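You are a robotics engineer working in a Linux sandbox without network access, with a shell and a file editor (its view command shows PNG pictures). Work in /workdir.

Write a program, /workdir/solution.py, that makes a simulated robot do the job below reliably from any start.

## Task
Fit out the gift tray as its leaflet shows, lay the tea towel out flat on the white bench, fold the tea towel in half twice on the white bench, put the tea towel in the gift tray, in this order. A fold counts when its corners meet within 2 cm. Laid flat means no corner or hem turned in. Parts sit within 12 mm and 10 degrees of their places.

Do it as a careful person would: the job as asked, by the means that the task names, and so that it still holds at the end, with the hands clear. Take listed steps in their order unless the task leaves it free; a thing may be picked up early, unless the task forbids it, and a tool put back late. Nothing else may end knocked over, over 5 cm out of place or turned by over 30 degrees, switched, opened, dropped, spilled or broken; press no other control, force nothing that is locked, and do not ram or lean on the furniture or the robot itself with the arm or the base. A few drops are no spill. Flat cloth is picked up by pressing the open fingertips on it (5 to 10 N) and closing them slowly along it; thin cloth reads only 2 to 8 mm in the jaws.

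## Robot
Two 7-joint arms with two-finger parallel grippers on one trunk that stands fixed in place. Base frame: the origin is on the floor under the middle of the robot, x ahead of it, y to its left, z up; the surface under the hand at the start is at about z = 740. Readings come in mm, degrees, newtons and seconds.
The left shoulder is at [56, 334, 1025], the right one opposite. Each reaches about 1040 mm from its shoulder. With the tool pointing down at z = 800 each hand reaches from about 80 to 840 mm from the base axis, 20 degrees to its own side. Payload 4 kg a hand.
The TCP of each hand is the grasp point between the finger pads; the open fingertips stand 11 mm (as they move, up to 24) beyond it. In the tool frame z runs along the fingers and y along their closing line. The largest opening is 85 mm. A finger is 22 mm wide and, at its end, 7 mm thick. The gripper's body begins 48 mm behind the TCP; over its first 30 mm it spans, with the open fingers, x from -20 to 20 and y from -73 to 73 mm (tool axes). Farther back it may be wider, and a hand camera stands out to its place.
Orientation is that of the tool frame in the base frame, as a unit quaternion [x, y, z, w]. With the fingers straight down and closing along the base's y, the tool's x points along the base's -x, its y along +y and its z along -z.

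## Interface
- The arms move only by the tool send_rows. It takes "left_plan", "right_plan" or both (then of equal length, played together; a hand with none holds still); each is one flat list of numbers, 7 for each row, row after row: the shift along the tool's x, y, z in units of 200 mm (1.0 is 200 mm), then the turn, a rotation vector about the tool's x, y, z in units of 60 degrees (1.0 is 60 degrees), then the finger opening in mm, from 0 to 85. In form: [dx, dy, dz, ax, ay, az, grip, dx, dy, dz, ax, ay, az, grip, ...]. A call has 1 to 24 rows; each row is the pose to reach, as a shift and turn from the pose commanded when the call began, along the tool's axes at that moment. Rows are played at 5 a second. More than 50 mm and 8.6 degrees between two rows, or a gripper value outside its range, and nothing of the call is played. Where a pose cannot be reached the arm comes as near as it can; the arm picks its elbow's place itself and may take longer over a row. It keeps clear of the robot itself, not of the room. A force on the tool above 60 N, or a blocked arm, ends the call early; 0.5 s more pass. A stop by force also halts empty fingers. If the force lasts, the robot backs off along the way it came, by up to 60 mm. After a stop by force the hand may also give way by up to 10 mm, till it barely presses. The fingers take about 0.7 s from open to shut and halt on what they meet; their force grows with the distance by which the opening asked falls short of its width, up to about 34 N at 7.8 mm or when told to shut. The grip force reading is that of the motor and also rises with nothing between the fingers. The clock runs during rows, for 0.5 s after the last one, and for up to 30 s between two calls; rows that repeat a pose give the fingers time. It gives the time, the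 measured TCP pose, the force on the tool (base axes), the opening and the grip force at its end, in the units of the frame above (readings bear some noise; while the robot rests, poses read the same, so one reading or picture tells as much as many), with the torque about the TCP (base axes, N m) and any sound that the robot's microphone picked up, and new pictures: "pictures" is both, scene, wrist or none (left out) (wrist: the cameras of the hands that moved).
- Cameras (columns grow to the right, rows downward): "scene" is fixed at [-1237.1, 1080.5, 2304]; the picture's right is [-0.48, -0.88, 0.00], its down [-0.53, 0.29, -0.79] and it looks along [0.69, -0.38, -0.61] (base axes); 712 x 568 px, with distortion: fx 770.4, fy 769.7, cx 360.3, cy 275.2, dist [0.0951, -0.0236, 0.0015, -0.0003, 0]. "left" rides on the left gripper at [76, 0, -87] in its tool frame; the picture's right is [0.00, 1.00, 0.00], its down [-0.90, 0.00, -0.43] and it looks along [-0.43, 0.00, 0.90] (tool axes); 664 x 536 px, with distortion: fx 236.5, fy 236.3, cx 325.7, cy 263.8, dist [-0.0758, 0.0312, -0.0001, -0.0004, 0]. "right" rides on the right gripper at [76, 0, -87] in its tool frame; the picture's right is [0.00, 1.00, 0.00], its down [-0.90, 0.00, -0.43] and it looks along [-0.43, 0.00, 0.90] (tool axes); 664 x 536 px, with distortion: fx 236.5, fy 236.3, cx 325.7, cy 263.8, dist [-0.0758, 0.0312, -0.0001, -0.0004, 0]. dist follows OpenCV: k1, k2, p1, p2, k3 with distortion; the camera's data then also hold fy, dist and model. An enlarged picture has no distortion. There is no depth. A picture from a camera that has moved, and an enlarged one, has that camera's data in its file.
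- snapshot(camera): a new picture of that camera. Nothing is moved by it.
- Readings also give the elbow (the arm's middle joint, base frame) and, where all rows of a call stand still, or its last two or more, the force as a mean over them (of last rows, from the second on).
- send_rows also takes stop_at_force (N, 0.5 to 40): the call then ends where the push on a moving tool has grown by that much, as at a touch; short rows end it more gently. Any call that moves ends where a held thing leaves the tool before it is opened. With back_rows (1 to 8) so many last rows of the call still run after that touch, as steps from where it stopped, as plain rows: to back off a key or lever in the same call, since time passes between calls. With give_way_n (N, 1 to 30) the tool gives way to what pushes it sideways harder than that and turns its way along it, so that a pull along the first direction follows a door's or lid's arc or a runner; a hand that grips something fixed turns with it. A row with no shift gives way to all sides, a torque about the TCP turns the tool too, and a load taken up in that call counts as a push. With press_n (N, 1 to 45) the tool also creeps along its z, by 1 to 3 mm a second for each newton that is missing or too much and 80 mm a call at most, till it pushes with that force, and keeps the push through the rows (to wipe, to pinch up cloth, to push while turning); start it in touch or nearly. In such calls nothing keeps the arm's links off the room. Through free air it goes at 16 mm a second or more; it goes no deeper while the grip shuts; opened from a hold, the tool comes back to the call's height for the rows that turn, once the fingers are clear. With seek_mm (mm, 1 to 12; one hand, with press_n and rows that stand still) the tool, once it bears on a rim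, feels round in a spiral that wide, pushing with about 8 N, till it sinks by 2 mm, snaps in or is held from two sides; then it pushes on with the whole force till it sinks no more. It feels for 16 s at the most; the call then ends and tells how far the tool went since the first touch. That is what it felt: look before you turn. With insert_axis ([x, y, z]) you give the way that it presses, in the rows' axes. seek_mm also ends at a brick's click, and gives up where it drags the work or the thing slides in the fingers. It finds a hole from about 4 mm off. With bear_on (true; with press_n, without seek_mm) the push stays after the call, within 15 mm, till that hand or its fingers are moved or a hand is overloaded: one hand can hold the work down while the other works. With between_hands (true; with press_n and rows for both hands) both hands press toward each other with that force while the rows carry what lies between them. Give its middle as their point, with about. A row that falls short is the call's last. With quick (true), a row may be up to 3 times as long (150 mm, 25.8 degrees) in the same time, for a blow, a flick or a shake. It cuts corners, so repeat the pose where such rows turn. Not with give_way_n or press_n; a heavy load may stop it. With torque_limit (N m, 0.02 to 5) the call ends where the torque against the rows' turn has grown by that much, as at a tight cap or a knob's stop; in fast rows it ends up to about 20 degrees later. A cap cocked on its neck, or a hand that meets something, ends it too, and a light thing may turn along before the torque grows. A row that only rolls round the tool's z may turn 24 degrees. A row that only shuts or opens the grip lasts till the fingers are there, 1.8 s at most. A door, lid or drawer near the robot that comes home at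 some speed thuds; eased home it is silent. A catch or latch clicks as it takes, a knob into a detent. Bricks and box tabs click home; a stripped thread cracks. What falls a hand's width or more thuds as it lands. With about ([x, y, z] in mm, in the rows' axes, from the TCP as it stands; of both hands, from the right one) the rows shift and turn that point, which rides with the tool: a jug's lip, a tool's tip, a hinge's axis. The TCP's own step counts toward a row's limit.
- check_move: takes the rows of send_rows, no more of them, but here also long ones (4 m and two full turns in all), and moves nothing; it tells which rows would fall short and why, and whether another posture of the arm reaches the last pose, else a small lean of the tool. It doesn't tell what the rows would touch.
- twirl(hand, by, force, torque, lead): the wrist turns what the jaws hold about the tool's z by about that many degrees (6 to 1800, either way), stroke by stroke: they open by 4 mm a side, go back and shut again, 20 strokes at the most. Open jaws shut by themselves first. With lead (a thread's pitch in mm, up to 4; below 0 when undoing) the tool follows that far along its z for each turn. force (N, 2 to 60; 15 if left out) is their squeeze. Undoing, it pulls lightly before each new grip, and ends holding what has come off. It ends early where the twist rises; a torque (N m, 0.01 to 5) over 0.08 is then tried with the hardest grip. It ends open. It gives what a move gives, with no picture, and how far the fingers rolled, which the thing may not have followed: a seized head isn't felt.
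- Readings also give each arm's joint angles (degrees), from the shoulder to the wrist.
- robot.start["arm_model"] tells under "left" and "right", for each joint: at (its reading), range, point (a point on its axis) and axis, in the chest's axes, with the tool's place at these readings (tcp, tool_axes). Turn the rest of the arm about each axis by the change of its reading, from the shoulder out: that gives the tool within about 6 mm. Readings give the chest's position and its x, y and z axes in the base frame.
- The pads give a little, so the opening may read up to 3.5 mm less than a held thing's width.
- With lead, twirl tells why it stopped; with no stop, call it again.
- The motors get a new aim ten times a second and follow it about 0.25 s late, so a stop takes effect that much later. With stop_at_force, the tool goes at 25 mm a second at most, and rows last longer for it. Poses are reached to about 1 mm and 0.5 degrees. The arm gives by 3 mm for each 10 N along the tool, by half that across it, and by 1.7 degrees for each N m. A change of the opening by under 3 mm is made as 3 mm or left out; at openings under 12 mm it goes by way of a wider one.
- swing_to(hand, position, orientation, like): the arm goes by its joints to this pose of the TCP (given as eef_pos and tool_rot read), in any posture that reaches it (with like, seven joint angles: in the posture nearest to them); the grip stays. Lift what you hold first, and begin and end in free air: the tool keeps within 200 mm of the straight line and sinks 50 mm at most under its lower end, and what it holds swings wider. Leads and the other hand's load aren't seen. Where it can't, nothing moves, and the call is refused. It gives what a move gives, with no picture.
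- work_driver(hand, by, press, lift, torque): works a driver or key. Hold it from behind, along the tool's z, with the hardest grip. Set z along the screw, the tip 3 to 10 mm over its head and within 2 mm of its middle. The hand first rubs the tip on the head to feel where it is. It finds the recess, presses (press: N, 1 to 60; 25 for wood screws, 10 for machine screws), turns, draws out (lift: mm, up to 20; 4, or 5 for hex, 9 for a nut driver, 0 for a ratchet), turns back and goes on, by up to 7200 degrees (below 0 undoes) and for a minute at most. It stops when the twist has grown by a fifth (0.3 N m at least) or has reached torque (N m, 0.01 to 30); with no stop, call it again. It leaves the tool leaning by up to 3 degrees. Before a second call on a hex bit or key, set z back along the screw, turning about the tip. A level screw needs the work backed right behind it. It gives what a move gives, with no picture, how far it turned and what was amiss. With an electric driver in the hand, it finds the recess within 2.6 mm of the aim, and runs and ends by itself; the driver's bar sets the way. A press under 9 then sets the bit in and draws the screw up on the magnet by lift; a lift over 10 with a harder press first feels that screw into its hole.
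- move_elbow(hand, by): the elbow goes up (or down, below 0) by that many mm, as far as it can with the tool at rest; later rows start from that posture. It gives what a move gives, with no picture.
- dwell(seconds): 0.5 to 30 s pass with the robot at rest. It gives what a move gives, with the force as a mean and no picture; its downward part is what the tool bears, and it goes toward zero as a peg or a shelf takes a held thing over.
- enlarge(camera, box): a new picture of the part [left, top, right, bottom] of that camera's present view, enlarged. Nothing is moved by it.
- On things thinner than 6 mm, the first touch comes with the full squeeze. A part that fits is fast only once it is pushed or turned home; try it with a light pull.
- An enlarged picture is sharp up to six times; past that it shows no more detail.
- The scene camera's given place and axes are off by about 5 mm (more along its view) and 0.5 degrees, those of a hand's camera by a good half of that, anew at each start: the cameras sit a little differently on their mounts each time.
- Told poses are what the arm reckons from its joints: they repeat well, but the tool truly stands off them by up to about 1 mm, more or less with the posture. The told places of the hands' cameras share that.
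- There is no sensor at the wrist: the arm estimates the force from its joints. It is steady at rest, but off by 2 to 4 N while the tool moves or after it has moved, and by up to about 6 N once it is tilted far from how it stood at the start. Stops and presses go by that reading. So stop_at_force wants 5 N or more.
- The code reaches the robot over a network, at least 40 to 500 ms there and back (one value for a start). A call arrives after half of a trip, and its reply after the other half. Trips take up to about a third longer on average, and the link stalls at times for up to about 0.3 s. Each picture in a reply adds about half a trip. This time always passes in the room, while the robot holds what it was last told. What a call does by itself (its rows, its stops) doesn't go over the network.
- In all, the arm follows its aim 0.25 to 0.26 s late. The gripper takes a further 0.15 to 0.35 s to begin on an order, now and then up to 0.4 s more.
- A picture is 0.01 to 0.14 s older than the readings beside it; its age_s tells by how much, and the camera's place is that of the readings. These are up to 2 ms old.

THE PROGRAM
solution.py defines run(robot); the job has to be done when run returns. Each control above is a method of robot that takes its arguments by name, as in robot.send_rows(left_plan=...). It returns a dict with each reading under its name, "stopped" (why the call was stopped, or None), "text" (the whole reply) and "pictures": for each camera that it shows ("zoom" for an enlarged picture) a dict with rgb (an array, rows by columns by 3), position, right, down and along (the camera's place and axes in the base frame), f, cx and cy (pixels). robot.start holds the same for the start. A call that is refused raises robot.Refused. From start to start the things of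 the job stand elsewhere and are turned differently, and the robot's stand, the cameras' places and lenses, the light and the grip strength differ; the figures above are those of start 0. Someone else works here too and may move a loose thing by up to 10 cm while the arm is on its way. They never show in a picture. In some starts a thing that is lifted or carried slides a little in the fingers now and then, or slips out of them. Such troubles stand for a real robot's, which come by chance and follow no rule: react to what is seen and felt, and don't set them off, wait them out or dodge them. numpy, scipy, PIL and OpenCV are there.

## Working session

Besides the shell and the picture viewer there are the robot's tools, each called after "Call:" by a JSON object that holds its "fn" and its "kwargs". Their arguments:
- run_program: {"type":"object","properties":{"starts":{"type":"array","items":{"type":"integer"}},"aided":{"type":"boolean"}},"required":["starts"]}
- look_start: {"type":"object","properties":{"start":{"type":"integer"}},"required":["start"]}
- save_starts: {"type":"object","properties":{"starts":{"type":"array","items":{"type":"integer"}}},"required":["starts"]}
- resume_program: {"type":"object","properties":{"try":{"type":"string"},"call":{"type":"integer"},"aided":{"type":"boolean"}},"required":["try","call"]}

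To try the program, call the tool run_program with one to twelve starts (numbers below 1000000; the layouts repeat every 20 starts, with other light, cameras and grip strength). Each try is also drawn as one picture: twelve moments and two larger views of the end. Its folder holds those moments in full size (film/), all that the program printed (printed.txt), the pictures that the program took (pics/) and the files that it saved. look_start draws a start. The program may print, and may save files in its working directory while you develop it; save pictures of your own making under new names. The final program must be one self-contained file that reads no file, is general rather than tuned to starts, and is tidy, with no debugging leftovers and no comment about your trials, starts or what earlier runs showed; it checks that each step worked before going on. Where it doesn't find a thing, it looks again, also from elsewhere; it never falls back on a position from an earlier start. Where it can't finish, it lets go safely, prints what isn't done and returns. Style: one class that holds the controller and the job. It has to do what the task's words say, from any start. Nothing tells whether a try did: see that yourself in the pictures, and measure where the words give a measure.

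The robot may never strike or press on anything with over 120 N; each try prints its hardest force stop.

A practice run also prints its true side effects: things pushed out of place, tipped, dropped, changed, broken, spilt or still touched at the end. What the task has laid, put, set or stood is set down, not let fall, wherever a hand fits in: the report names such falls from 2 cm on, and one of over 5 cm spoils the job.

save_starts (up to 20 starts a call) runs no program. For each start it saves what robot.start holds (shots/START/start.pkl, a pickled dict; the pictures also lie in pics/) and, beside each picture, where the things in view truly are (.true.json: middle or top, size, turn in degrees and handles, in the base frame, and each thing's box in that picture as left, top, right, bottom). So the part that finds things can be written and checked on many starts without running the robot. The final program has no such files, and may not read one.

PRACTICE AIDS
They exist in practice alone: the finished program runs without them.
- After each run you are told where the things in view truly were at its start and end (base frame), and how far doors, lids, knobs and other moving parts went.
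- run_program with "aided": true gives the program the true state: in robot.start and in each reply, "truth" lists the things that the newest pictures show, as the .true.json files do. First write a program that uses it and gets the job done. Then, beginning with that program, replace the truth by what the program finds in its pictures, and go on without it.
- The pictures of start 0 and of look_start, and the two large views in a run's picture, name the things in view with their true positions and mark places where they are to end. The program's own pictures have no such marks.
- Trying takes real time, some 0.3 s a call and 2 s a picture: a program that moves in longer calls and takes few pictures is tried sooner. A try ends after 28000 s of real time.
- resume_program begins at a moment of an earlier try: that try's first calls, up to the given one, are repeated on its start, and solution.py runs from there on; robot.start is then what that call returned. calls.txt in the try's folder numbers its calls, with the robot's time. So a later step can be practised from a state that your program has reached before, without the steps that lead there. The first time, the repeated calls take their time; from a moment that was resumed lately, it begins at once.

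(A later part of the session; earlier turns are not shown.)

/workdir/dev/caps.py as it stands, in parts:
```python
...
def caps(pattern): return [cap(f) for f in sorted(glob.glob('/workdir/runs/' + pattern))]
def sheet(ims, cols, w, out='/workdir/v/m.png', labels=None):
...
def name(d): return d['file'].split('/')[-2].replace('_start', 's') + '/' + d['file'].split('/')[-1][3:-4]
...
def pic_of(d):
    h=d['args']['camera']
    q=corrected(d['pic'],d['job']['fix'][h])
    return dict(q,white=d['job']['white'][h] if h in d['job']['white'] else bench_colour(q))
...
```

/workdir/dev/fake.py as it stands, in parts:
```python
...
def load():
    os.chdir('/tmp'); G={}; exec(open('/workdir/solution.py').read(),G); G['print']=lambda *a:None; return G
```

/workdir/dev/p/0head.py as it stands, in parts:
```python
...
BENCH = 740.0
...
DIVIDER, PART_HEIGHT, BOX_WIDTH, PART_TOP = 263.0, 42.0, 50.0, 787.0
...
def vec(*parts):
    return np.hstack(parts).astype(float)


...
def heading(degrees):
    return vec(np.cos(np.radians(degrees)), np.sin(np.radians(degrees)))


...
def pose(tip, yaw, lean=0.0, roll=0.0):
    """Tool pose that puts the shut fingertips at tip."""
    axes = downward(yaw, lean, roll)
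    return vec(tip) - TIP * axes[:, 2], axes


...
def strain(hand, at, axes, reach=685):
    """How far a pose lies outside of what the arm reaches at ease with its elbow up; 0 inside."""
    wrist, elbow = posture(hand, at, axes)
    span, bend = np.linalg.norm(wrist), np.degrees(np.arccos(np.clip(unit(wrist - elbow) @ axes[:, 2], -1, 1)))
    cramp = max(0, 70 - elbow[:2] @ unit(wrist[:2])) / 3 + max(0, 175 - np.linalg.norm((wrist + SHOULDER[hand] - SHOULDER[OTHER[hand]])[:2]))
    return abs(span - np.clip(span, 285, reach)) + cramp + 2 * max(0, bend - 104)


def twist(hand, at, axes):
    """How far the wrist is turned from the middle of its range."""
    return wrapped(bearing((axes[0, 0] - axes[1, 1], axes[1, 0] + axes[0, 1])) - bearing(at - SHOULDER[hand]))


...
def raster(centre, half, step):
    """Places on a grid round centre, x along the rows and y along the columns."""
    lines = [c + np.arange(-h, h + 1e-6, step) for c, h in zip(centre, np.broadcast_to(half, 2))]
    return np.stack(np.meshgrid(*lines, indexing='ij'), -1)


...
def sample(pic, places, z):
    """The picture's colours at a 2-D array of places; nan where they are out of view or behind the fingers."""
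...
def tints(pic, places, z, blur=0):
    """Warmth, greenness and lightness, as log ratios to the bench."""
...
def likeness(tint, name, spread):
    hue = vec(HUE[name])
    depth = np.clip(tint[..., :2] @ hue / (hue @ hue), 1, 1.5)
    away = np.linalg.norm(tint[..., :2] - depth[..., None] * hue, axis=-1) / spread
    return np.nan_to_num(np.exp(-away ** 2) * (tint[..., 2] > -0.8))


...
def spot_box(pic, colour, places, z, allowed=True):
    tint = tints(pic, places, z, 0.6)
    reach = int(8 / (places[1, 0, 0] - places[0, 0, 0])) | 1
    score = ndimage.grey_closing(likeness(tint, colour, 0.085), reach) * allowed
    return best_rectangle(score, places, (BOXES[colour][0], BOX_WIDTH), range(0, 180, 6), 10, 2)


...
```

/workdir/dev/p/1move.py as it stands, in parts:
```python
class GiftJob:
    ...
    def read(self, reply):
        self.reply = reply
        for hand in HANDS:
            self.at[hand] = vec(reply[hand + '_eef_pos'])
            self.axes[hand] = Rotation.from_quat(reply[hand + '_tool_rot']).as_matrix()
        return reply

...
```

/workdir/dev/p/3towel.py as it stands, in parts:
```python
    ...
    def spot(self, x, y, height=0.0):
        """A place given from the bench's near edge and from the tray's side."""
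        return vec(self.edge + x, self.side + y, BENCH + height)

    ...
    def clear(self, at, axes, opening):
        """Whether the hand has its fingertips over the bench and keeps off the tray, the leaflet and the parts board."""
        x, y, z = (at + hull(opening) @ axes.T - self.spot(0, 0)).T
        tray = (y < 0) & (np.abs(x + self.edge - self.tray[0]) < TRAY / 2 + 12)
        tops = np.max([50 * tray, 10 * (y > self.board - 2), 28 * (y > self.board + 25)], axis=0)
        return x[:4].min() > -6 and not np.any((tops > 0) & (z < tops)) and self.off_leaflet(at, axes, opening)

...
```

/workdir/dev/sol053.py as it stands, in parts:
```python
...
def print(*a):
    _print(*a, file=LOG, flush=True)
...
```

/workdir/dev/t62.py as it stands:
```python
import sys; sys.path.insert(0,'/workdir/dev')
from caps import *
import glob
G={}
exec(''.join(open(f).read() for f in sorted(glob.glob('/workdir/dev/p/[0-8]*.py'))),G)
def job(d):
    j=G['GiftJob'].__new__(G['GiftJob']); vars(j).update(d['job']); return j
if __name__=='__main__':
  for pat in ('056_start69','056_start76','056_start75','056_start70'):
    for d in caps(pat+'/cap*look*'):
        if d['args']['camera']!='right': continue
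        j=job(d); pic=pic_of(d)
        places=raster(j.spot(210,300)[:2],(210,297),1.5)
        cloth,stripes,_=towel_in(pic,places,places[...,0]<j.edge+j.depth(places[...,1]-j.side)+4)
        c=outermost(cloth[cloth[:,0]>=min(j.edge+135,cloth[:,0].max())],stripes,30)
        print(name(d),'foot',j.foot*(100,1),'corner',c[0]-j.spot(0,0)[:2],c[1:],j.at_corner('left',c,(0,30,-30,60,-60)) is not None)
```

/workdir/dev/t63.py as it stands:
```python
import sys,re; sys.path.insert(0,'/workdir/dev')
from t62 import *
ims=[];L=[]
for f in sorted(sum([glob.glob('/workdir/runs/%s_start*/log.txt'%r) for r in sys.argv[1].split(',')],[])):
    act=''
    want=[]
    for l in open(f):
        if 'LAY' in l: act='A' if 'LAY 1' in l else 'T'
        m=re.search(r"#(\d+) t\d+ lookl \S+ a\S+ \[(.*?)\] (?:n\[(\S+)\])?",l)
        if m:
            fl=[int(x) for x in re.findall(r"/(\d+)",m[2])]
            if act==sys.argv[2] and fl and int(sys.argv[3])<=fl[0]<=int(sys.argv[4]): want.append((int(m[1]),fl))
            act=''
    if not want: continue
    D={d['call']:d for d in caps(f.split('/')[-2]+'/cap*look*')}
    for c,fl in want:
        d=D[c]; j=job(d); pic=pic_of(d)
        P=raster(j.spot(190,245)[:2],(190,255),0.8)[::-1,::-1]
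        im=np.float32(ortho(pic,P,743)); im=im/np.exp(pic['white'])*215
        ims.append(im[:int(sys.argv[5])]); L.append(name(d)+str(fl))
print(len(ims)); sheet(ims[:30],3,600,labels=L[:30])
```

View /workdir/v/m.png

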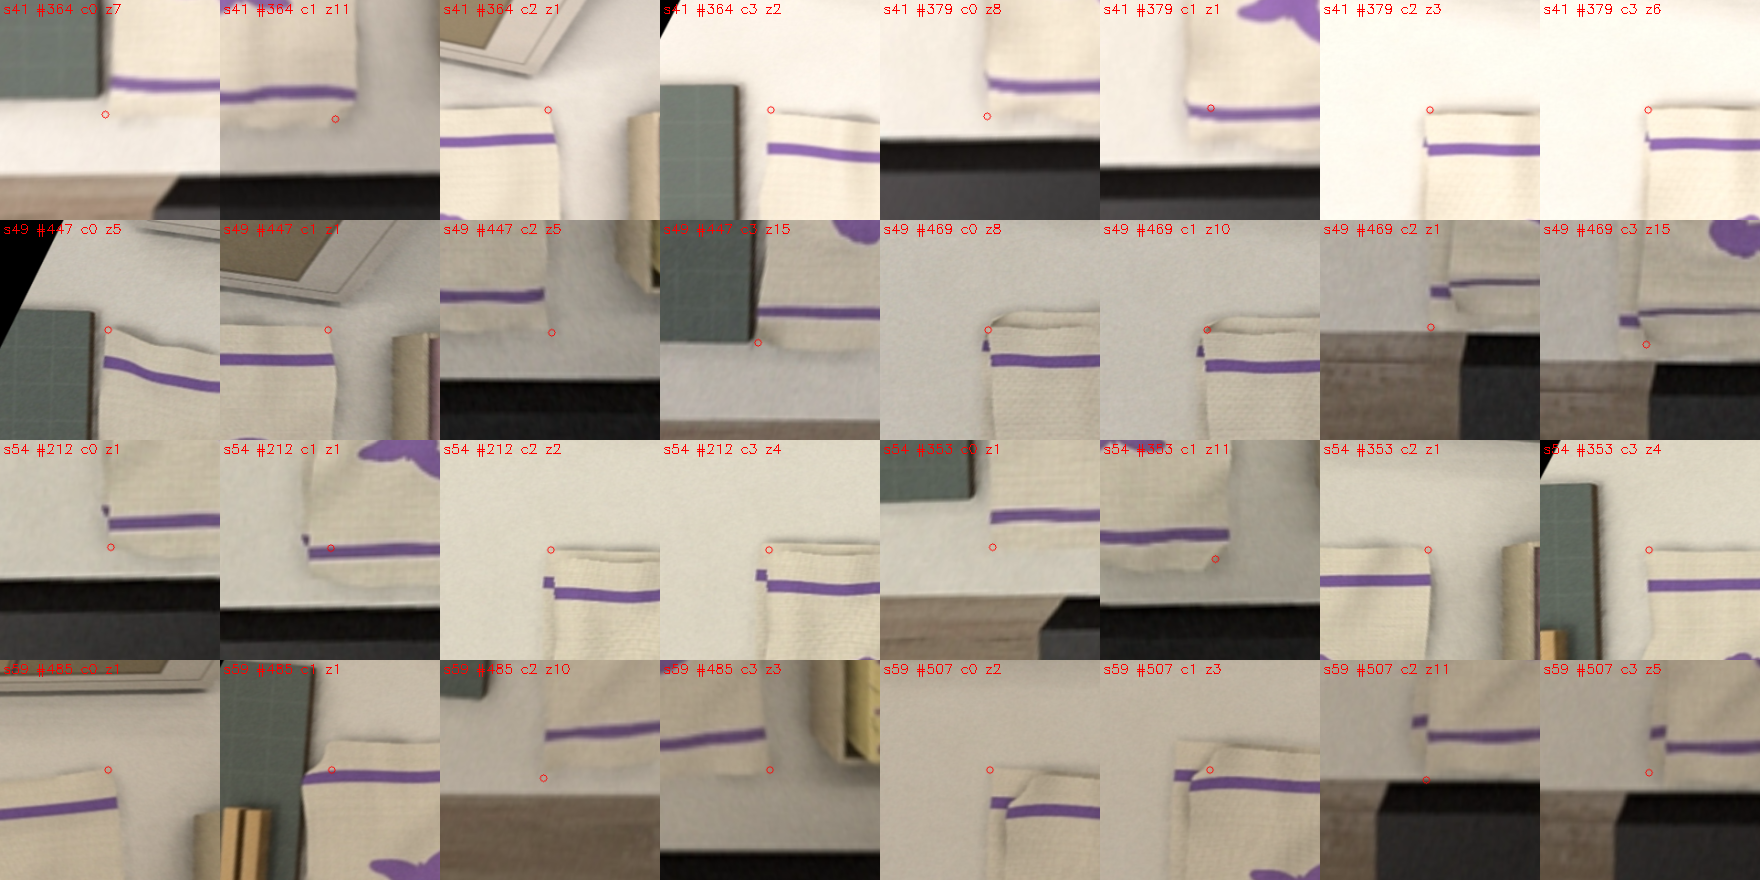

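```bash
cd /workdir; echo == 75; grep -v '^ *\[' runs/057_start75/log.txt | cut -c1-170 | sed -n '12,60p' | grep -v "isn't on the bench"; tail -12 runs/057_start75/printed.txt | cut -c1-250; echo == 45; sed -n '/^#346/,/^#448/p' runs/057_start45/log.txt | cut -c1-170 | tail -9; grep -n "stopped" runs/057_start45/log.txt runs/057_start54/log.txt | cut -c1-190 | grep -v "left the tool" | grep -v "grew\|grown" | head
```

```text
== 75
#98 t189 take (left [516.7 744.4 788.2] R(y1.5 t0) 13 62 (46 53)) -> True
   #102 stopped: in row 3 (left hand): the force on the tool changed by as much as was asked
#112 t211 is_down (-92.0 104.5) -> True
#118 t218 lookl [208,218] a-4 ['100/328']  m6 | 0.27 [[169,286,1],[101,157,1],[327,181,43],[235,341,1]] [145,189,85,231,194,227]
#122   pinch l [226,300] y131 l0 z-0 w3.2>3.2
#135 t261  low l z1472 err [-19,-12,12] [19,-43,-450]
#138   grab L428 w1.9
#156 t302  low r z1487 err [1,-1,2] [39,46,-458]
#159   grab L449 w1.6
#168 t335  low l z1524 err [0,-3,3] [52,-20,-474]
#171   grab L464 w1.6
      stretch 453 -> 494
#185 t369 lookr [210,534] a-5 ['210/218']  m6 | 0.42 [[241,370,4],[77,37,4],[171,181,2],[60,547,71]] [371,388,261,171,201,514]
#189   pinch r [85,77] y322 l0 z-1 w2.9>2.9
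#195   pinch l [201,349] y143 l0 z-1 w3.2>3.2
      LAY -1
      stretch 287 -> 304
#216 t442 fetch () -> None
#225 t453 fetch () -> None
#234 t464 fetch () -> None
#243 t476 fetch () -> None
#252 t487 fetch () -> None
#261 t499 fetch () -> None
#270 t511 fetch () -> None
#279 t523 fetch () -> None
#288 t534 fetch () -> None
#297 t545 fetch () -> None
#306 t557 fetch () -> None
#315 t568 fetch () -> None
#324 t579 fetch () -> None
#333 t590 fetch () -> None
== 45
   #444 stopped: in row 4 (left hand): the force on the tool passed its limit at 61 N (the readings are from after the 
      swing False r[76,18,40,106,-2,63,27]
   #445 stopped: in row 5 (right hand): the force on the tool passed its limit at 64 N (the readings are from after the
   refused swing_to it found no way there; nothing moved
   #446 stopped: in row 3 (right hand): the arm was blocked (hand on the other arm)
      swing False l[38,30,-9,74,15,82,-59]
#447 t1024 lookl [249,357] a0 ['319/109', '331/97'] n[56,74] m8 | 0.8 [[249,47,1],[258,471,1],[47,478,16],[53,67,12]] [424,411,197,211,476,453]
   #448 stopped: in row 2 (right hand): the arm was blocked (forearm on the other arm)
#448 t1026 !! the hands don't get down to the bench
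runs/057_start45/log.txt:114:   #444 stopped: in row 4 (left hand): the force on the tool passed its limit at 61 N (the readings are from after the 
runs/057_start45/log.txt:116:   #445 stopped: in row 5 (right hand): the force on the tool passed its limit at 64 N (the readings are from after the
runs/057_start45/log.txt:118:   #446 stopped: in row 3 (right hand): the arm was blocked (hand on the other arm)
runs/057_start45/log.txt:121:   #448 stopped: in row 2 (right hand): the arm was blocked (forearm on the other arm)
runs/057_start45/log.txt:123:   #449 stopped: in row 1 (right hand): the arm was blocked (forearm on the other arm)
runs/057_start45/log.txt:124:   #450 stopped: in row 1 (right hand): the arm was blocked (forearm on the other arm)
runs/057_start45/log.txt:126:   #451 stopped: in row 1 (right hand): the arm was blocked (forearm on the other arm)
runs/057_start45/log.txt:128:   #452 stopped: in row 2 (right hand): the arm was blocked (forearm on the other arm)
runs/057_start54/log.txt:78:   #311 stopped: in row 11 (left hand): the arm was blocked (hand on the other arm)
runs/057_start54/log.txt:79:   #312 stopped: (left hand): the arm was blocked (hand on the other arm)
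```

```bash
cd /workdir; grep -v '^ *\[' runs/057_start43/log.txt | cut -c1-170 | head -22; ls runs/057_start43 | grep cap | tail -12 | tr '\n' ' '; python3 - <<'E'
import pickle,glob
d=pickle.load(open(sorted(glob.glob('runs/057_start43/cap*'))[-1],'rb'))
for k,v in d['truth'].items(): print(k,v.get('centre'),v.get('yaw'),v.get('tilt'))
E
grep -B3 -m1 FLAT runs/057_start76/log.txt | cut -c1-200
```

```text
#30 t62 find_divider () -> ([389.6 653.7 787. ] 0.6 True)
#33 t68 take (left [389.6 653.7 787. ] R(y0.6 t0) 17 13 (0.8 5.5)) -> True
#46 t92 is_down (-100 70.0) -> True
#49 t97 is_down (100 70.0) -> True
#55 t106 find_box (pink) -> ([251.2 717.  788.6] R(y16.5 t0) True)
#58 t112 take (left [251.2 717.  788.6] R(y16.5 t0) 13 62 (46 53)) -> True
#69 t131 is_down (76.0 104.5) -> True
#76 t142 find_box (blue) -> ([548.1 779.7 788.1] R(y99.0 t7) True)
#79 t149 take (left [548.1 779.7 788.1] R(y-81.0 t4) 13 62 (46 53)) -> True
#91 t169 is_down (-17.5 104.5) -> True
Traceback (most recent call last):
  File "solution.py", line 1680, in run
    try: j.work()
         ~~~~~~^^
  File "solution.py", line 1466, in work
    self.fit_out()
    ~~~~~~~~~~~~^^
  File "solution.py", line 1442, in fit_out
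    self.fit_in_box(colour)
    ~~~~~~~~~~~~~~~^^^^^^^^
  File "solution.py", line 867, in fit_in_box
    middle, face, printed = self.find_box(colour)
cap025_findbox.pkl cap026_measurebox.pkl cap027_findbox.pkl cap028_measurebox.pkl cap029_measurebox.pkl cap030_findbox.pkl cap031_measurebox.pkl cap032_findbox.pkl cap033_measurebox.pkl cap034_findbox.pkl cap035_measurebox.pkl cap036_measurebox.pkl purple card divider [379.0, 90.0, 765.0] -90.0 0
pink notelet box [457.0, 125.0, 765.0] -90.0 0
blue seal box [364.0, 124.0, 765.0] 90.0 0
yellow peg box [455.0, 711.0, 767.0] -50.0 0
tea towel [476.0, 426.0, 760.0] None None
gift parts board [390.0, 698.0, 748.0] -90.0 0
gift tray [380.0, 20.0, 755.0] -90.0 0
gift set leaflet [683.0, 383.0, 873.0] -98.0 0
sealed card blank case [840.0, 1060.0, 787.0] -93.0 0
#216 t465 lookl [316,428] a0 ['408/20', '427/1'] n[8,-5] m15 | 0.98 [[13,37,1],[14,469,1],[323,449,1],[330,43,1]] [432,406,317,309,515,530]
      STROKE smooth l[299,438]+[9,13] r[302,53]+[1,-14]
#223 t482 lookl [314,431] a-1 ['427/2', '426/2'] n[1,-1] m15 | 1.0 [[13,35,1],[20,465,1],[333,459,4],[329,33,1]] [430,426,316,313,531,531]
FLAT t482 foot [  2.  324.2] 1.0
```

```bash
cd /workdir/dev; cat caps.py | cut -c1-200 | head -40; python3 - <<'E'
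from caps import *
D=caps('057_start43/cap02[5-9]*')+caps('057_start43/cap03[0-2]*')
D2=caps('057_start75/cap*look*')[:3]
import cv2,glob
ims=[d['pic']['rgb'] for d in D]+[d['pic']['rgb'] for d in D2]
fs=sorted(glob.glob('/workdir/runs/057_start75/film/*')); print(fs)
ims+=[cv2.imread(fs[k])[...,::-1] for k in (8,)]
sheet(ims,4,400,labels=[name(d) for d in D+D2]+['film'])
E
sed -n '/^#195/,/^#216/p' ../runs/057_start75/log.txt | cut -c1-160
```

```text
import pickle, glob, cv2, numpy as np
def cap(f):
    d = pickle.load(open(f, 'rb')); p = d['pic']
    p['rgb'] = cv2.imdecode(p['rgb'], cv2.IMREAD_COLOR)
    d['file'] = f
    return d
def caps(pattern): return [cap(f) for f in sorted(glob.glob('/workdir/runs/' + pattern))]
def sheet(ims, cols, w, out='/workdir/v/m.png', labels=None):
    h = int(max(w * im.shape[0] / im.shape[1] for im in ims)); tiles = []
    for i, im in enumerate(ims):
        if im.dtype != np.uint8: im = np.clip(im, 0, 255).astype(np.uint8)
        if im.ndim == 2: im = np.dstack([im] * 3)
        t = np.zeros((h, w, 3), np.uint8); r = cv2.resize(im[..., ::-1], (w, int(w * im.shape[0] / im.shape[1])), interpolation=cv2.INTER_AREA); t[:r.shape[0]] = r
        if labels: cv2.putText(t, str(labels[i]), (3, 13), 0, 0.45, (0, 0, 255), 1)
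        tiles.append(t)
    while len(tiles) % cols: tiles.append(tiles[0] * 0)
    cv2.imwrite(out, np.vstack([np.hstack(tiles[i:i + cols]) for i in range(0, len(tiles), cols)]))
def name(d): return d['file'].split('/')[-2].replace('_start', 's') + '/' + d['file'].split('/')[-1][3:-4]
exec(open('/workdir/dev/p/0head.py').read())
np.set_printoptions(precision=1,suppress=True,linewidth=250)
def pic_of(d):
    h=d['args']['camera']
    q=corrected(d['pic'],d['job']['fix'][h])
    return dict(q,white=d['job']['white'][h] if h in d['job']['white'] else bench_colour(q))
def ortho(q,P,z):
    uv=project(q,lift(P,z)).astype(np.float32); return cv2.remap(q['rgb'],uv[...,0],uv[...,1],1)
['/workdir/runs/057_start75/film/00_0s.png', '/workdir/runs/057_start75/film/01_28s.png', '/workdir/runs/057_start75/film/02_60s.png', '/workdir/runs/057_start75/film/03_91s.png', '/workdir/runs/057_start75/film/04_120s.png', '/workdir/runs/057_start75/film/05_158s.png', '/workdir/runs/057_start75/film/06_199s.png', '/workdir/runs/057_start75/film/07_250s.png', '/workdir/runs/057_start75/film/08_313s.png', '/workdir/runs/057_start75/film/09_411s.png', '/workdir/runs/057_start75/film/10_509s.png', '/workdir/runs/057_start75/film/11_597s.png']
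#195   pinch l [201,349] y143 l0 z-1 w3.2>3.2
      LAY -1
      stretch 287 -> 304
#213 t437 !! the tea towel isn't on the bench
#216 t442 fetch () -> None
```

View /workdir/v/m.png

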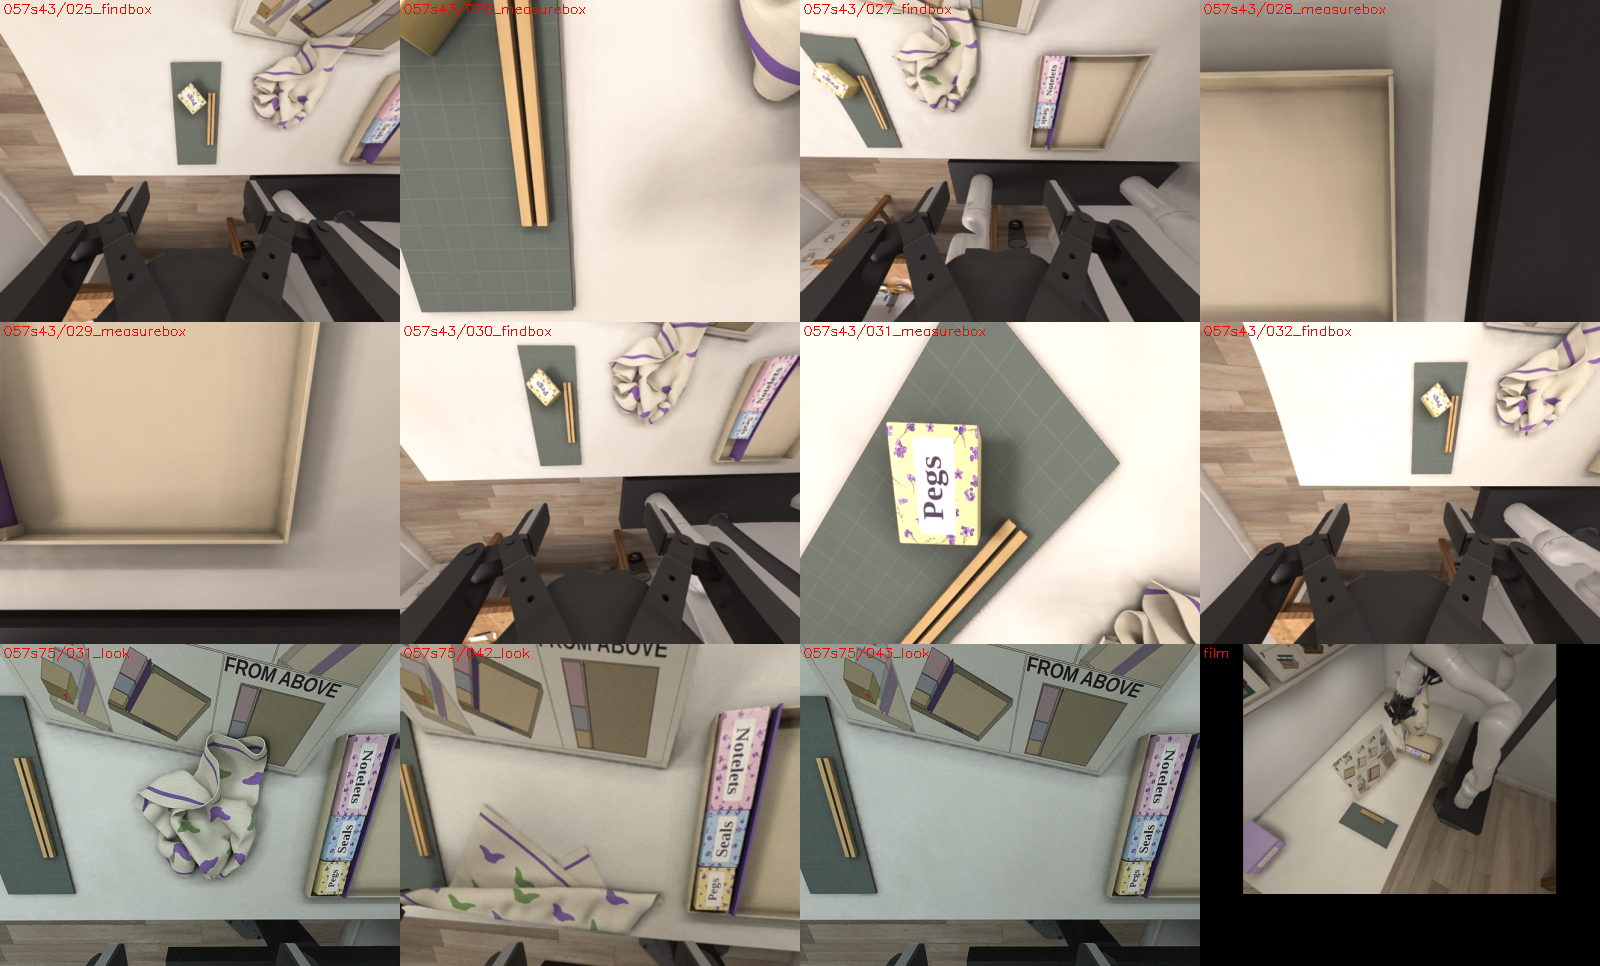

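```bash
cd /workdir/dev; python3 - <<'E'
from caps import *
import glob
ims=[]
for pat in ('025','030','031','032'):
    d=caps('057_start43/cap%s*'%pat)[0]; q=pic_of(d); c=np.array(d['truth']['yellow peg box']['centre'][:2])
    P=raster(c,90,2); t=tints(q,P,PART_TOP,0.6); rgb=sample(q,P,PART_TOP)
    loc=(P-c)@np.array([heading(-50),heading(40)]).T
    m=(np.abs(loc)<(30,23)).all(-1)&(np.abs(loc[...,1])>14)
    sel=m&(t[...,1]>np.percentile(t[m][:,1],50))
    print(pat,'white',np.exp(q['white']).round(),'rgb',np.median(rgb[sel],0),'tint',np.median(t[sel],0).round(3).tolist(), spot_box(q,'yellow',P,PART_TOP)[0])
    ims+=[np.nan_to_num(rgb),likeness(t,'yellow',0.085)*255]
fs=sorted(glob.glob('/workdir/runs/057_start75/film/*'))
ims+=[cv2.imread(fs[k])[...,::-1] for k in (9,10)]
sheet(ims,5,320)
E
sed -n '196,214p' ../runs/057_start75/calls.txt | cut -c1-150
```

```text
025 white [242. 226. 210.] rgb [238.4 223.8 172.2] tint [0.14000000059604645, 0.07900000363588333, -0.05999999865889549] 0.2614360451698303
030 white [242. 226. 210.] rgb [249.3 233.4 181.4] tint [0.15199999511241913, 0.07999999821186066, -0.019999999552965164] 0.4617954194545746
031 white [242. 226. 210.] rgb [253.6 253.6 189.2] tint [0.10000000149011612, 0.09700000286102295, 0.026000000536441803] 0.2590307295322418
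032 white [242. 226. 210.] rgb [252.8 246.9 187. ] tint [0.15700000524520874, 0.11299999803304672, 0.02500000037252903] 0.3005908727645874
196 406.0 s send_rows
197 406.9 s send_rows
198 407.9 s send_rows
199 408.9 s send_rows
200 411.1 s send_rows
201 413.1 s dwell
202 417.5 s send_rows
203 418.4 s send_rows
204 420.0 s send_rows
205 422.9 s send_rows
206 424.1 s send_rows
207 426.0 s send_rows
208 432.1 s send_rows
209 433.1 s send_rows
210 435.9 s send_rows
211 435.9 s enlarge
212 437.4 s send_rows
213 437.5 s enlarge
214 440.1 s send_rows
```

View /workdir/v/m.png

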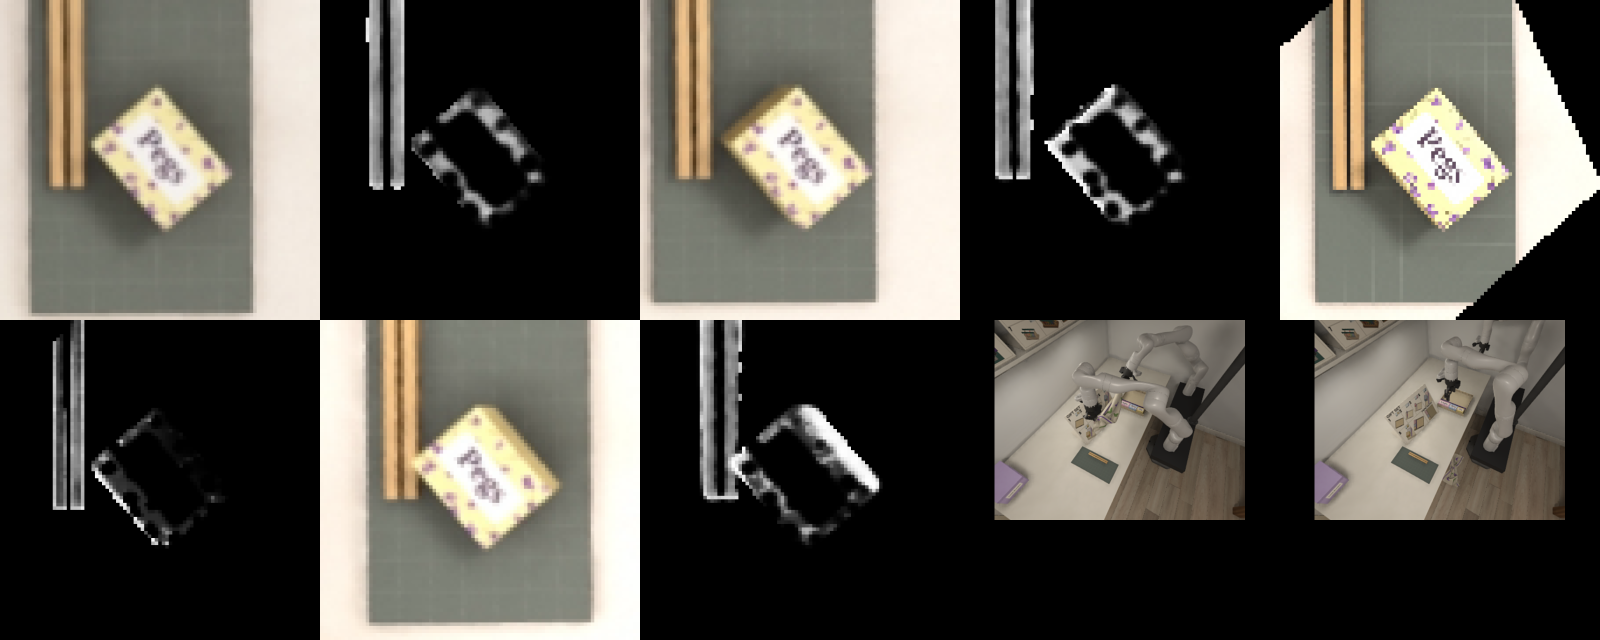

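```bash
cd /workdir; cat > dev/t70.py <<'E'
import re,glob,sys,json,numpy as np
for r in sys.argv[1].split(','):
  for f in sorted(glob.glob('runs/%s_start*/log.txt'%r)):
    L=open(f).read().split('\n'); last=None
    for i,l in enumerate(L):
        if ' look' in l and '|' in l: last=l
        if l.startswith('FLAT'): flat=last
        if l.startswith('FOLD1'):
            m=re.search(r'\| ([\d.]+) (\[\[.*\]\]) (\[.*\])',flat); c=np.array(json.loads(m[2])); 
            far=c[:,0]>c[:,0].mean(); left=c[:,1]>c[:,1].mean()
            s=' '.join('%s%s(c%d)z%-2d'%('F' if a else 'N','L' if b else 'R',k,c[k,2]) for a in (1,0) for b in (1,0) for k in np.flatnonzero((far==a)&(left==b)))
            print(f[5:16],s,json.loads(m[3])[:4],'=>',l.split('true')[1][:28])
E
python3 dev/t70.py 054,055,056,057
```

```text
056_start60 FL(c3)z3  FR(c2)z2  NL(c0)z7  NR(c1)z3  [433, 435, 314, 314] =>  [2,7] [-1,9]
056_start61 FL(c2)z6  FR(c3)z1  NL(c1)z1  NR(c0)z3  [432, 431, 315, 316] =>  [-3,2] [-4,5]
056_start61 FL(c1)z1  FR(c0)z1  NL(c2)z11 NR(c3)z1  [430, 430, 311, 304] =>  [5,6] [2,8]
056_start65 FL(c1)z1  FR(c0)z1  NL(c2)z5  NR(c3)z1  [431, 429, 314, 314] =>  [6,6] [7,6]
056_start68 FL(c2)z1  FR(c3)z5  NL(c1)z1  NR(c0)z1  [428, 431, 315, 315] =>  [-3,11] [-5,9]
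056_start70 FL(c2)z3  FR(c3)z1  NL(c1)z3  NR(c0)z1  [436, 429, 313, 313] =>  [-2,13] [-4,6]
056_start70 FL(c3)z1  FR(c2)z1  NL(c0)z7  NR(c1)z1  [430, 432, 312, 310] =>  [-2,1] [-1,-5]
056_start71 FL(c1)z1  FR(c0)z1  NL(c2)z8  NR(c3)z1  [433, 425, 314, 313] =>  [5,5] [5,11]
056_start72 FL(c3)z13 FR(c2)z1  NL(c0)z1  NR(c1)z1  [429, 419, 301, 309] =>  [12,20] [3,-4]
056_start73 FL(c3)z1  FR(c2)z1  NL(c0)z1  NR(c1)z1  [428, 434, 315, 310] =>  [16,4] [18,17]
056_start76 FL(c1)z2  FR(c0)z1  NL(c2)z1  NR(c3)z1  [427, 430, 313, 314] =>  [18,-18] [18,7]
057_start41 FL(c3)z2  FR(c2)z1  NL(c0)z7  NR(c1)z11 [423, 424, 313, 301] =>  [3,-1] [15,-11]
057_start45 FL(c2)z9  FR(c3)z2  NL(c1)z1  NR(c0)z4  [427, 434, 312, 312] =>  [-5,6] [-7,-2]
057_start45 FL(c1)z2  FR(c0)z1  NL(c2)z1  NR(c3)z2  [432, 430, 312, 315] =>  [6,4] [6,4]
057_start46 FL(c2)z4  FR(c3)z1  NL(c1)z1  NR(c0)z1  [432, 430, 307, 312] =>  [-3,10] [-3,6]
057_start49 FL(c0)z5  FR(c1)z1  NL(c3)z15 NR(c2)z5  [423, 429, 303, 309] =>  [3,-3] [-16,17]
057_start51 FL(c1)z3  FR(c0)z1  NL(c2)z8  NR(c3)z1  [430, 429, 313, 312] =>  [4,6] [2,10]
057_start51 FL(c0)z2  FR(c1)z1  NL(c3)z1  NR(c2)z12 [427, 428, 312, 310] =>  [-5,8] [-7,6]
057_start54 FL(c3)z1  FR(c2)z3  NL(c0)z1  NR(c1)z6  [431, 429, 314, 313] =>  [4,4] [16,-11]
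057_start54 FL(c3)z4  FR(c2)z1  NL(c0)z1  NR(c1)z11 [426, 431, 312, 301] =>  [11,0] [21,-7]
057_start59 FL(c3)z1  FR(c2)z2  NL(c0)z1  NR(c1)z1  [434, 433, 308, 314] =>  [7,10] [0,7]
057_start59 FL(c1)z1  FR(c0)z1  NL(c2)z10 NR(c3)z3  [411, 431, 313, 301] =>  [15,20] [6,10]
```

```bash
cd /workdir; cat > dev/t71.py <<'E'
import re,glob,sys,json,numpy as np
from collections import Counter
rows=[]
for r in sys.argv[1].split(','):
  for f in sorted(glob.glob('runs/%s_start*/log.txt'%r)):
    L=open(f).read().split('\n'); prev=''
    for i,l in enumerate(L):
        if ' look' in l: prev=l
        if 'LAY' in l:
            way=int(l.split()[1]); st=re.search(r'-> (\d+)',L[i+1]); nx=next((x for x in L[i+1:i+8] if ' lookl' in x or '!!' in x),'')
            m=re.search(r'\| ([\d.]+) (\[\[.*\]\]) (\[.*\])',nx)
            kind='first' if 'lookr' in prev else 'again'
            if m:
                p=json.loads(m[3]); e=max(433-p[0],433-p[1],313-p[2],313-p[3])
                rows.append((kind,way,int(st[1]) if st else 0,float(m[1]),e))
            else: rows.append((kind,way,int(st[1]) if st else 0,0,999))
for kind,way in (('first',-1),('again',-1),('again',1)):
    R=sorted(r[2:] for r in rows if r[:2]==(kind,way)); print(kind,way,len(R)); print(' '.join('%d:%d/%d'%(a,b*100,c) for a,b,c in R))
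E
python3 dev/t71.py 056,057
```

```text
first -1 47
0:0/999 0:0/999 0:66/177 304:0/999 319:74/145 329:76/133 329:78/127 330:70/169 332:73/141 333:79/133 334:0/999 334:68/173 334:78/128 335:72/122 336:70/152 336:75/115 340:68/215 342:68/146 345:79/174 346:82/113 350:0/999 351:76/129 351:80/144 352:72/157 353:77/118 353:78/121 354:70/132 354:70/161 354:77/154 355:66/170 356:67/138 359:65/136 361:69/211 362:77/140 362:82/139 363:68/134 363:77/123 364:75/117 365:79/111 367:84/99 369:79/122 371:0/999 373:74/137 381:71/147 381:73/171 383:82/46 384:84/112
again -1 22
308:74/153 315:77/156 321:0/999 322:69/157 322:83/92 322:93/65 327:64/173 327:79/124 329:81/126 334:68/168 334:86/59 335:89/63 335:90/44 335:92/58 335:96/41 336:83/102 338:74/113 339:81/114 341:85/40 347:0/999 348:91/28 349:0/999
again 1 41
0:0/999 0:0/999 303:98/5 303:99/11 313:94/27 313:96/15 314:90/27 316:96/62 316:97/17 319:90/56 319:96/25 320:95/38 320:97/15 320:97/39 322:98/20 331:98/15 332:96/43 332:98/17 333:95/25 333:96/27 334:98/10 334:100/5 335:96/22 335:98/27 335:98/36 335:99/12 335:99/14 336:96/24 337:89/61 337:96/16 337:97/9 338:95/47 339:97/38 340:98/10 343:99/21 346:97/10 346:97/37 346:98/24 347:98/7 351:97/21 356:93/32
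```

```bash
cd /workdir; sed -n '104,115p' runs/057_start45/log.txt | cut -c1-200; echo; sed -n '70,81p' runs/057_start54/log.txt | cut -c1-200; echo; grep -c "blocked\|passed its limit" runs/05[5-7]_start*/log.txt | grep -v ":0"; grep -h -B3 -m1 "blocked\|passed its limit" runs/05[56]_start*/log.txt | cut -c1-170 | head -30
```

```text
      stretch 472 -> 497
#416 t948 lookr [247,510] a-2 ['151/277', '382/46']  m6 | 0.54 [[291,200,1],[58,552,54],[240,398,8],[32,38,19]] [425,415,306,242,204,515]
#420   pinch r [59,57] y273 l0 z-1 w3.2>3.2
#426   pinch l [204,375] y146 l0 z-1 w3.5>3.2
      LAY -1
      stretch 346 -> 371
#439 t1007 fetch () -> None
   #440 short left [394. 136. 964.] for [435. -40. 988.] [ -8.  24. -53. 103.  21.  64. -49.]
   #443 short right [349. -68. 961.] for [ 420. -340. 1024.] [ 90.  26.  65. 105. -23.  66.  56.]
   refused swing_to it found no way there; nothing moved
   #444 stopped: in row 4 (left hand): the force on the tool passed its limit at 61 N (the readings are from after the 
      swing False r[76,18,40,106,-2,63,27]

#281 t696  low r z1525 err [8,-12,2] [-66,-19,-490]
#284   grab L476 w2.4
      stretch 465 -> 498
#296 t730 lookr [208,502] a-4 ['398/30']  m7 | 0.45 [[59,551,52],[230,209,1],[24,28,1],[234,366,4]] [385,397,259,274,526,157]
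#300   pinch r [206,223] y201 l0 z-1 w3.7>3.1
      LAY -1
      stretch 333 -> 350
#310 t765 fetch () -> None
   #311 stopped: in row 11 (left hand): the arm was blocked (hand on the other arm)
   #312 stopped: (left hand): the arm was blocked (hand on the other arm)
      swing False l[6,17,-46,107,10,66,-41]
   #318 short right [247.  -4. 925.] for [ 420. -340. 1024.] [ 82.  16.  36. 117. -24.  48. -41.]

runs/056_start65/log.txt:1
runs/056_start70/log.txt:1
runs/056_start71/log.txt:2
runs/056_start73/log.txt:1
runs/057_start45/log.txt:8
runs/057_start54/log.txt:3
runs/057_start59/log.txt:1
#345 t930 !! the tea towel was lost on the way
   #347 short left [ 472.  298. 1306.] for [ 474.  315. 1303.] [-32.  12. -53.  50.  14. 105.  47.]
   #347 short right [ 462.  130. 1299.] for [ 471.  115. 1299.] [ 41.  21. -14.  46.   6.  78.  40.]
   #348 stopped: in row 9 (left hand): the arm was blocked
--
#431 t1088 !! the tea towel was lost on the way
   #433 short left [ 469.  290. 1306.] for [ 474.  315. 1303.] [-36.  13. -60.  51.  14. 104.  46.]
   #433 short right [ 462.  130. 1298.] for [ 471.  115. 1299.] [ 28.  24. -42.  45.  23.  80.  33.]
   #434 stopped: in row 6 (left hand): the arm was blocked
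--
#179 t403 !! the tea towel was lost on the way
   #181 short left [ 468.  284. 1305.] for [ 474.  315. 1303.] [-33.  12. -55.  52.  12. 104.  47.]
   #181 short right [ 460.  133. 1298.] for [ 471.  115. 1299.] [ 43.  20. -10.  46.   4.  78.  41.]
   #182 stopped: in row 4 (left hand): the arm was blocked
--
      stretch 305 -> 314
#332 t787 lookl [304,410] a3 ['404/24', '404/24'] n[3,15] m14 | 0.9 [[25,411,1],[64,0,1],[361,27,1],[337,433,1]] [412,406,312,298,510,511]
      STROKE smooth l[50,398]+[-4,16] r[70,19]+[-11,-17]
   #335 stopped: in row 4 (right hand): the arm was blocked (forearm on the robot's body)
```

```bash
cd /workdir/dev; python3 t63.py 057 T 0 12 2 2>&1 | tail -3
```

```text
17
```

View /workdir/v/m.png

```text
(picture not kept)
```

```bash
cd /workdir/dev; cat t63.py | cut -c1-240 | tail -8; python3 t63.py 057 T 0 12 280 2>&1 | tail -1
```

```text
    if not want: continue
    D={d['call']:d for d in caps(f.split('/')[-2]+'/cap*look*')}
    for c,fl in want:
        d=D[c]; j=job(d); pic=pic_of(d)
        P=raster(j.spot(190,245)[:2],(190,255),0.8)[::-1,::-1]
        im=np.float32(ortho(pic,P,743)); im=im/np.exp(pic['white'])*215
        ims.append(im[:int(sys.argv[5])]); L.append(name(d)+str(fl))
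print(len(ims)); sheet(ims[:30],3,600,labels=L[:30])
17
```

View /workdir/v/m.png

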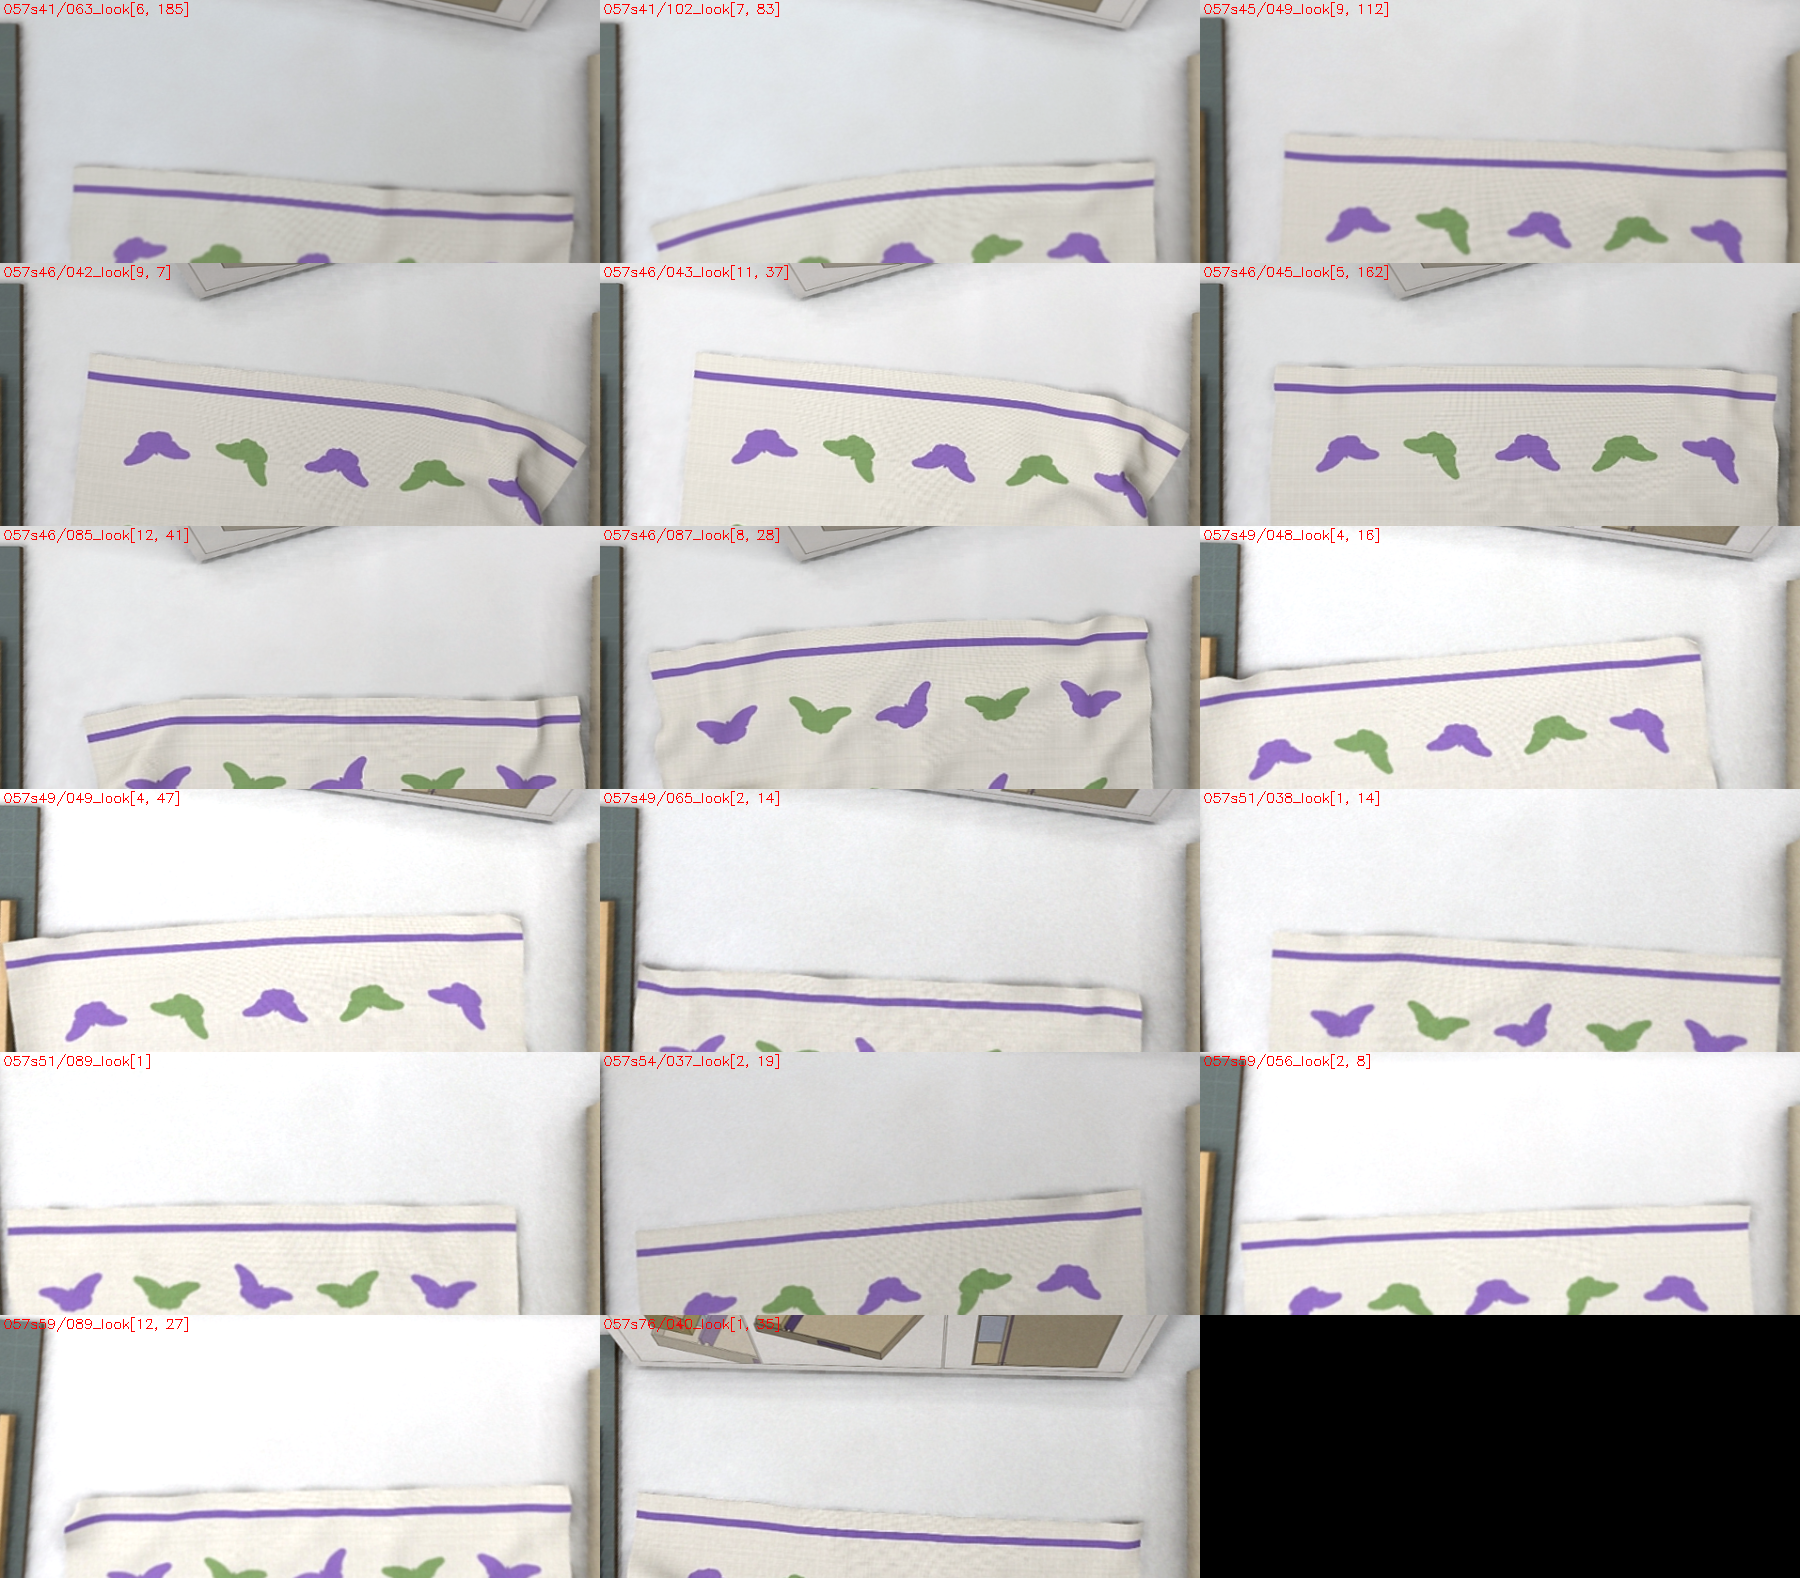

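```bash
cd /workdir/dev; cat t62.py | cut -c1-200 | head -12; python3 - <<'E'
from t62 import *
d=[x for x in caps('057_start76/cap*look*') if x['call']==223][0]; j=job(d)
print(j.tray,j.edge,j.side,j.board,j.foot)
for hand,p in (('left',(313,246)),('right',(35,250))):
  for yaw in (179,359):
    print(hand,yaw,end=' ')
    for angle in (-34,-24,-14,0,14):
        at,axes=pose(vec(j.spot(*p)[:2],BENCH+2+11*abs(heading(angle)[1])),yaw,angle)
        print((angle,int(strain(hand,at,axes,704)),int(twist(hand,at,axes)),bool(j.clear(at,axes,50))),end=' ')
    print()
E
```

```text
import sys; sys.path.insert(0,'/workdir/dev')
from caps import *
import glob
G={}
exec(''.join(open(f).read() for f in sorted(glob.glob('/workdir/dev/p/[0-8]*.py'))),G)
def job(d):
    j=G['GiftJob'].__new__(G['GiftJob']); vars(j).update(d['job']); return j
if __name__=='__main__':
  for pat in ('056_start69','056_start76','056_start75','056_start70'):
    for d in caps(pat+'/cap*look*'):
        if d['args']['camera']!='right': continue
        j=job(d); pic=pic_of(d)
[429.3 -32.5] 230.2789087566062 103.2541974996844 486.00000000000006 [  0.  324.2]
left 179 (-34, 0, -3, True) (-24, 0, -3, True) (-14, 0, -3, True) (0, 0, -3, False) (14, 0, -3, False) 
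left 359 (-34, 0, 176, False) (-24, 0, 176, True) (-14, 0, 176, True) (0, 0, 176, True) (14, 0, 176, True) 
right 179 (-34, 142, -75, True) (-24, 100, -75, True) (-14, 47, -74, True) (0, 11, -74, True) (14, 36, -73, True) 
right 359 (-34, 80, 106, True) (-24, 57, 106, True) (-14, 36, 106, True) (0, 11, 105, True) (14, 47, 105, True) 
```

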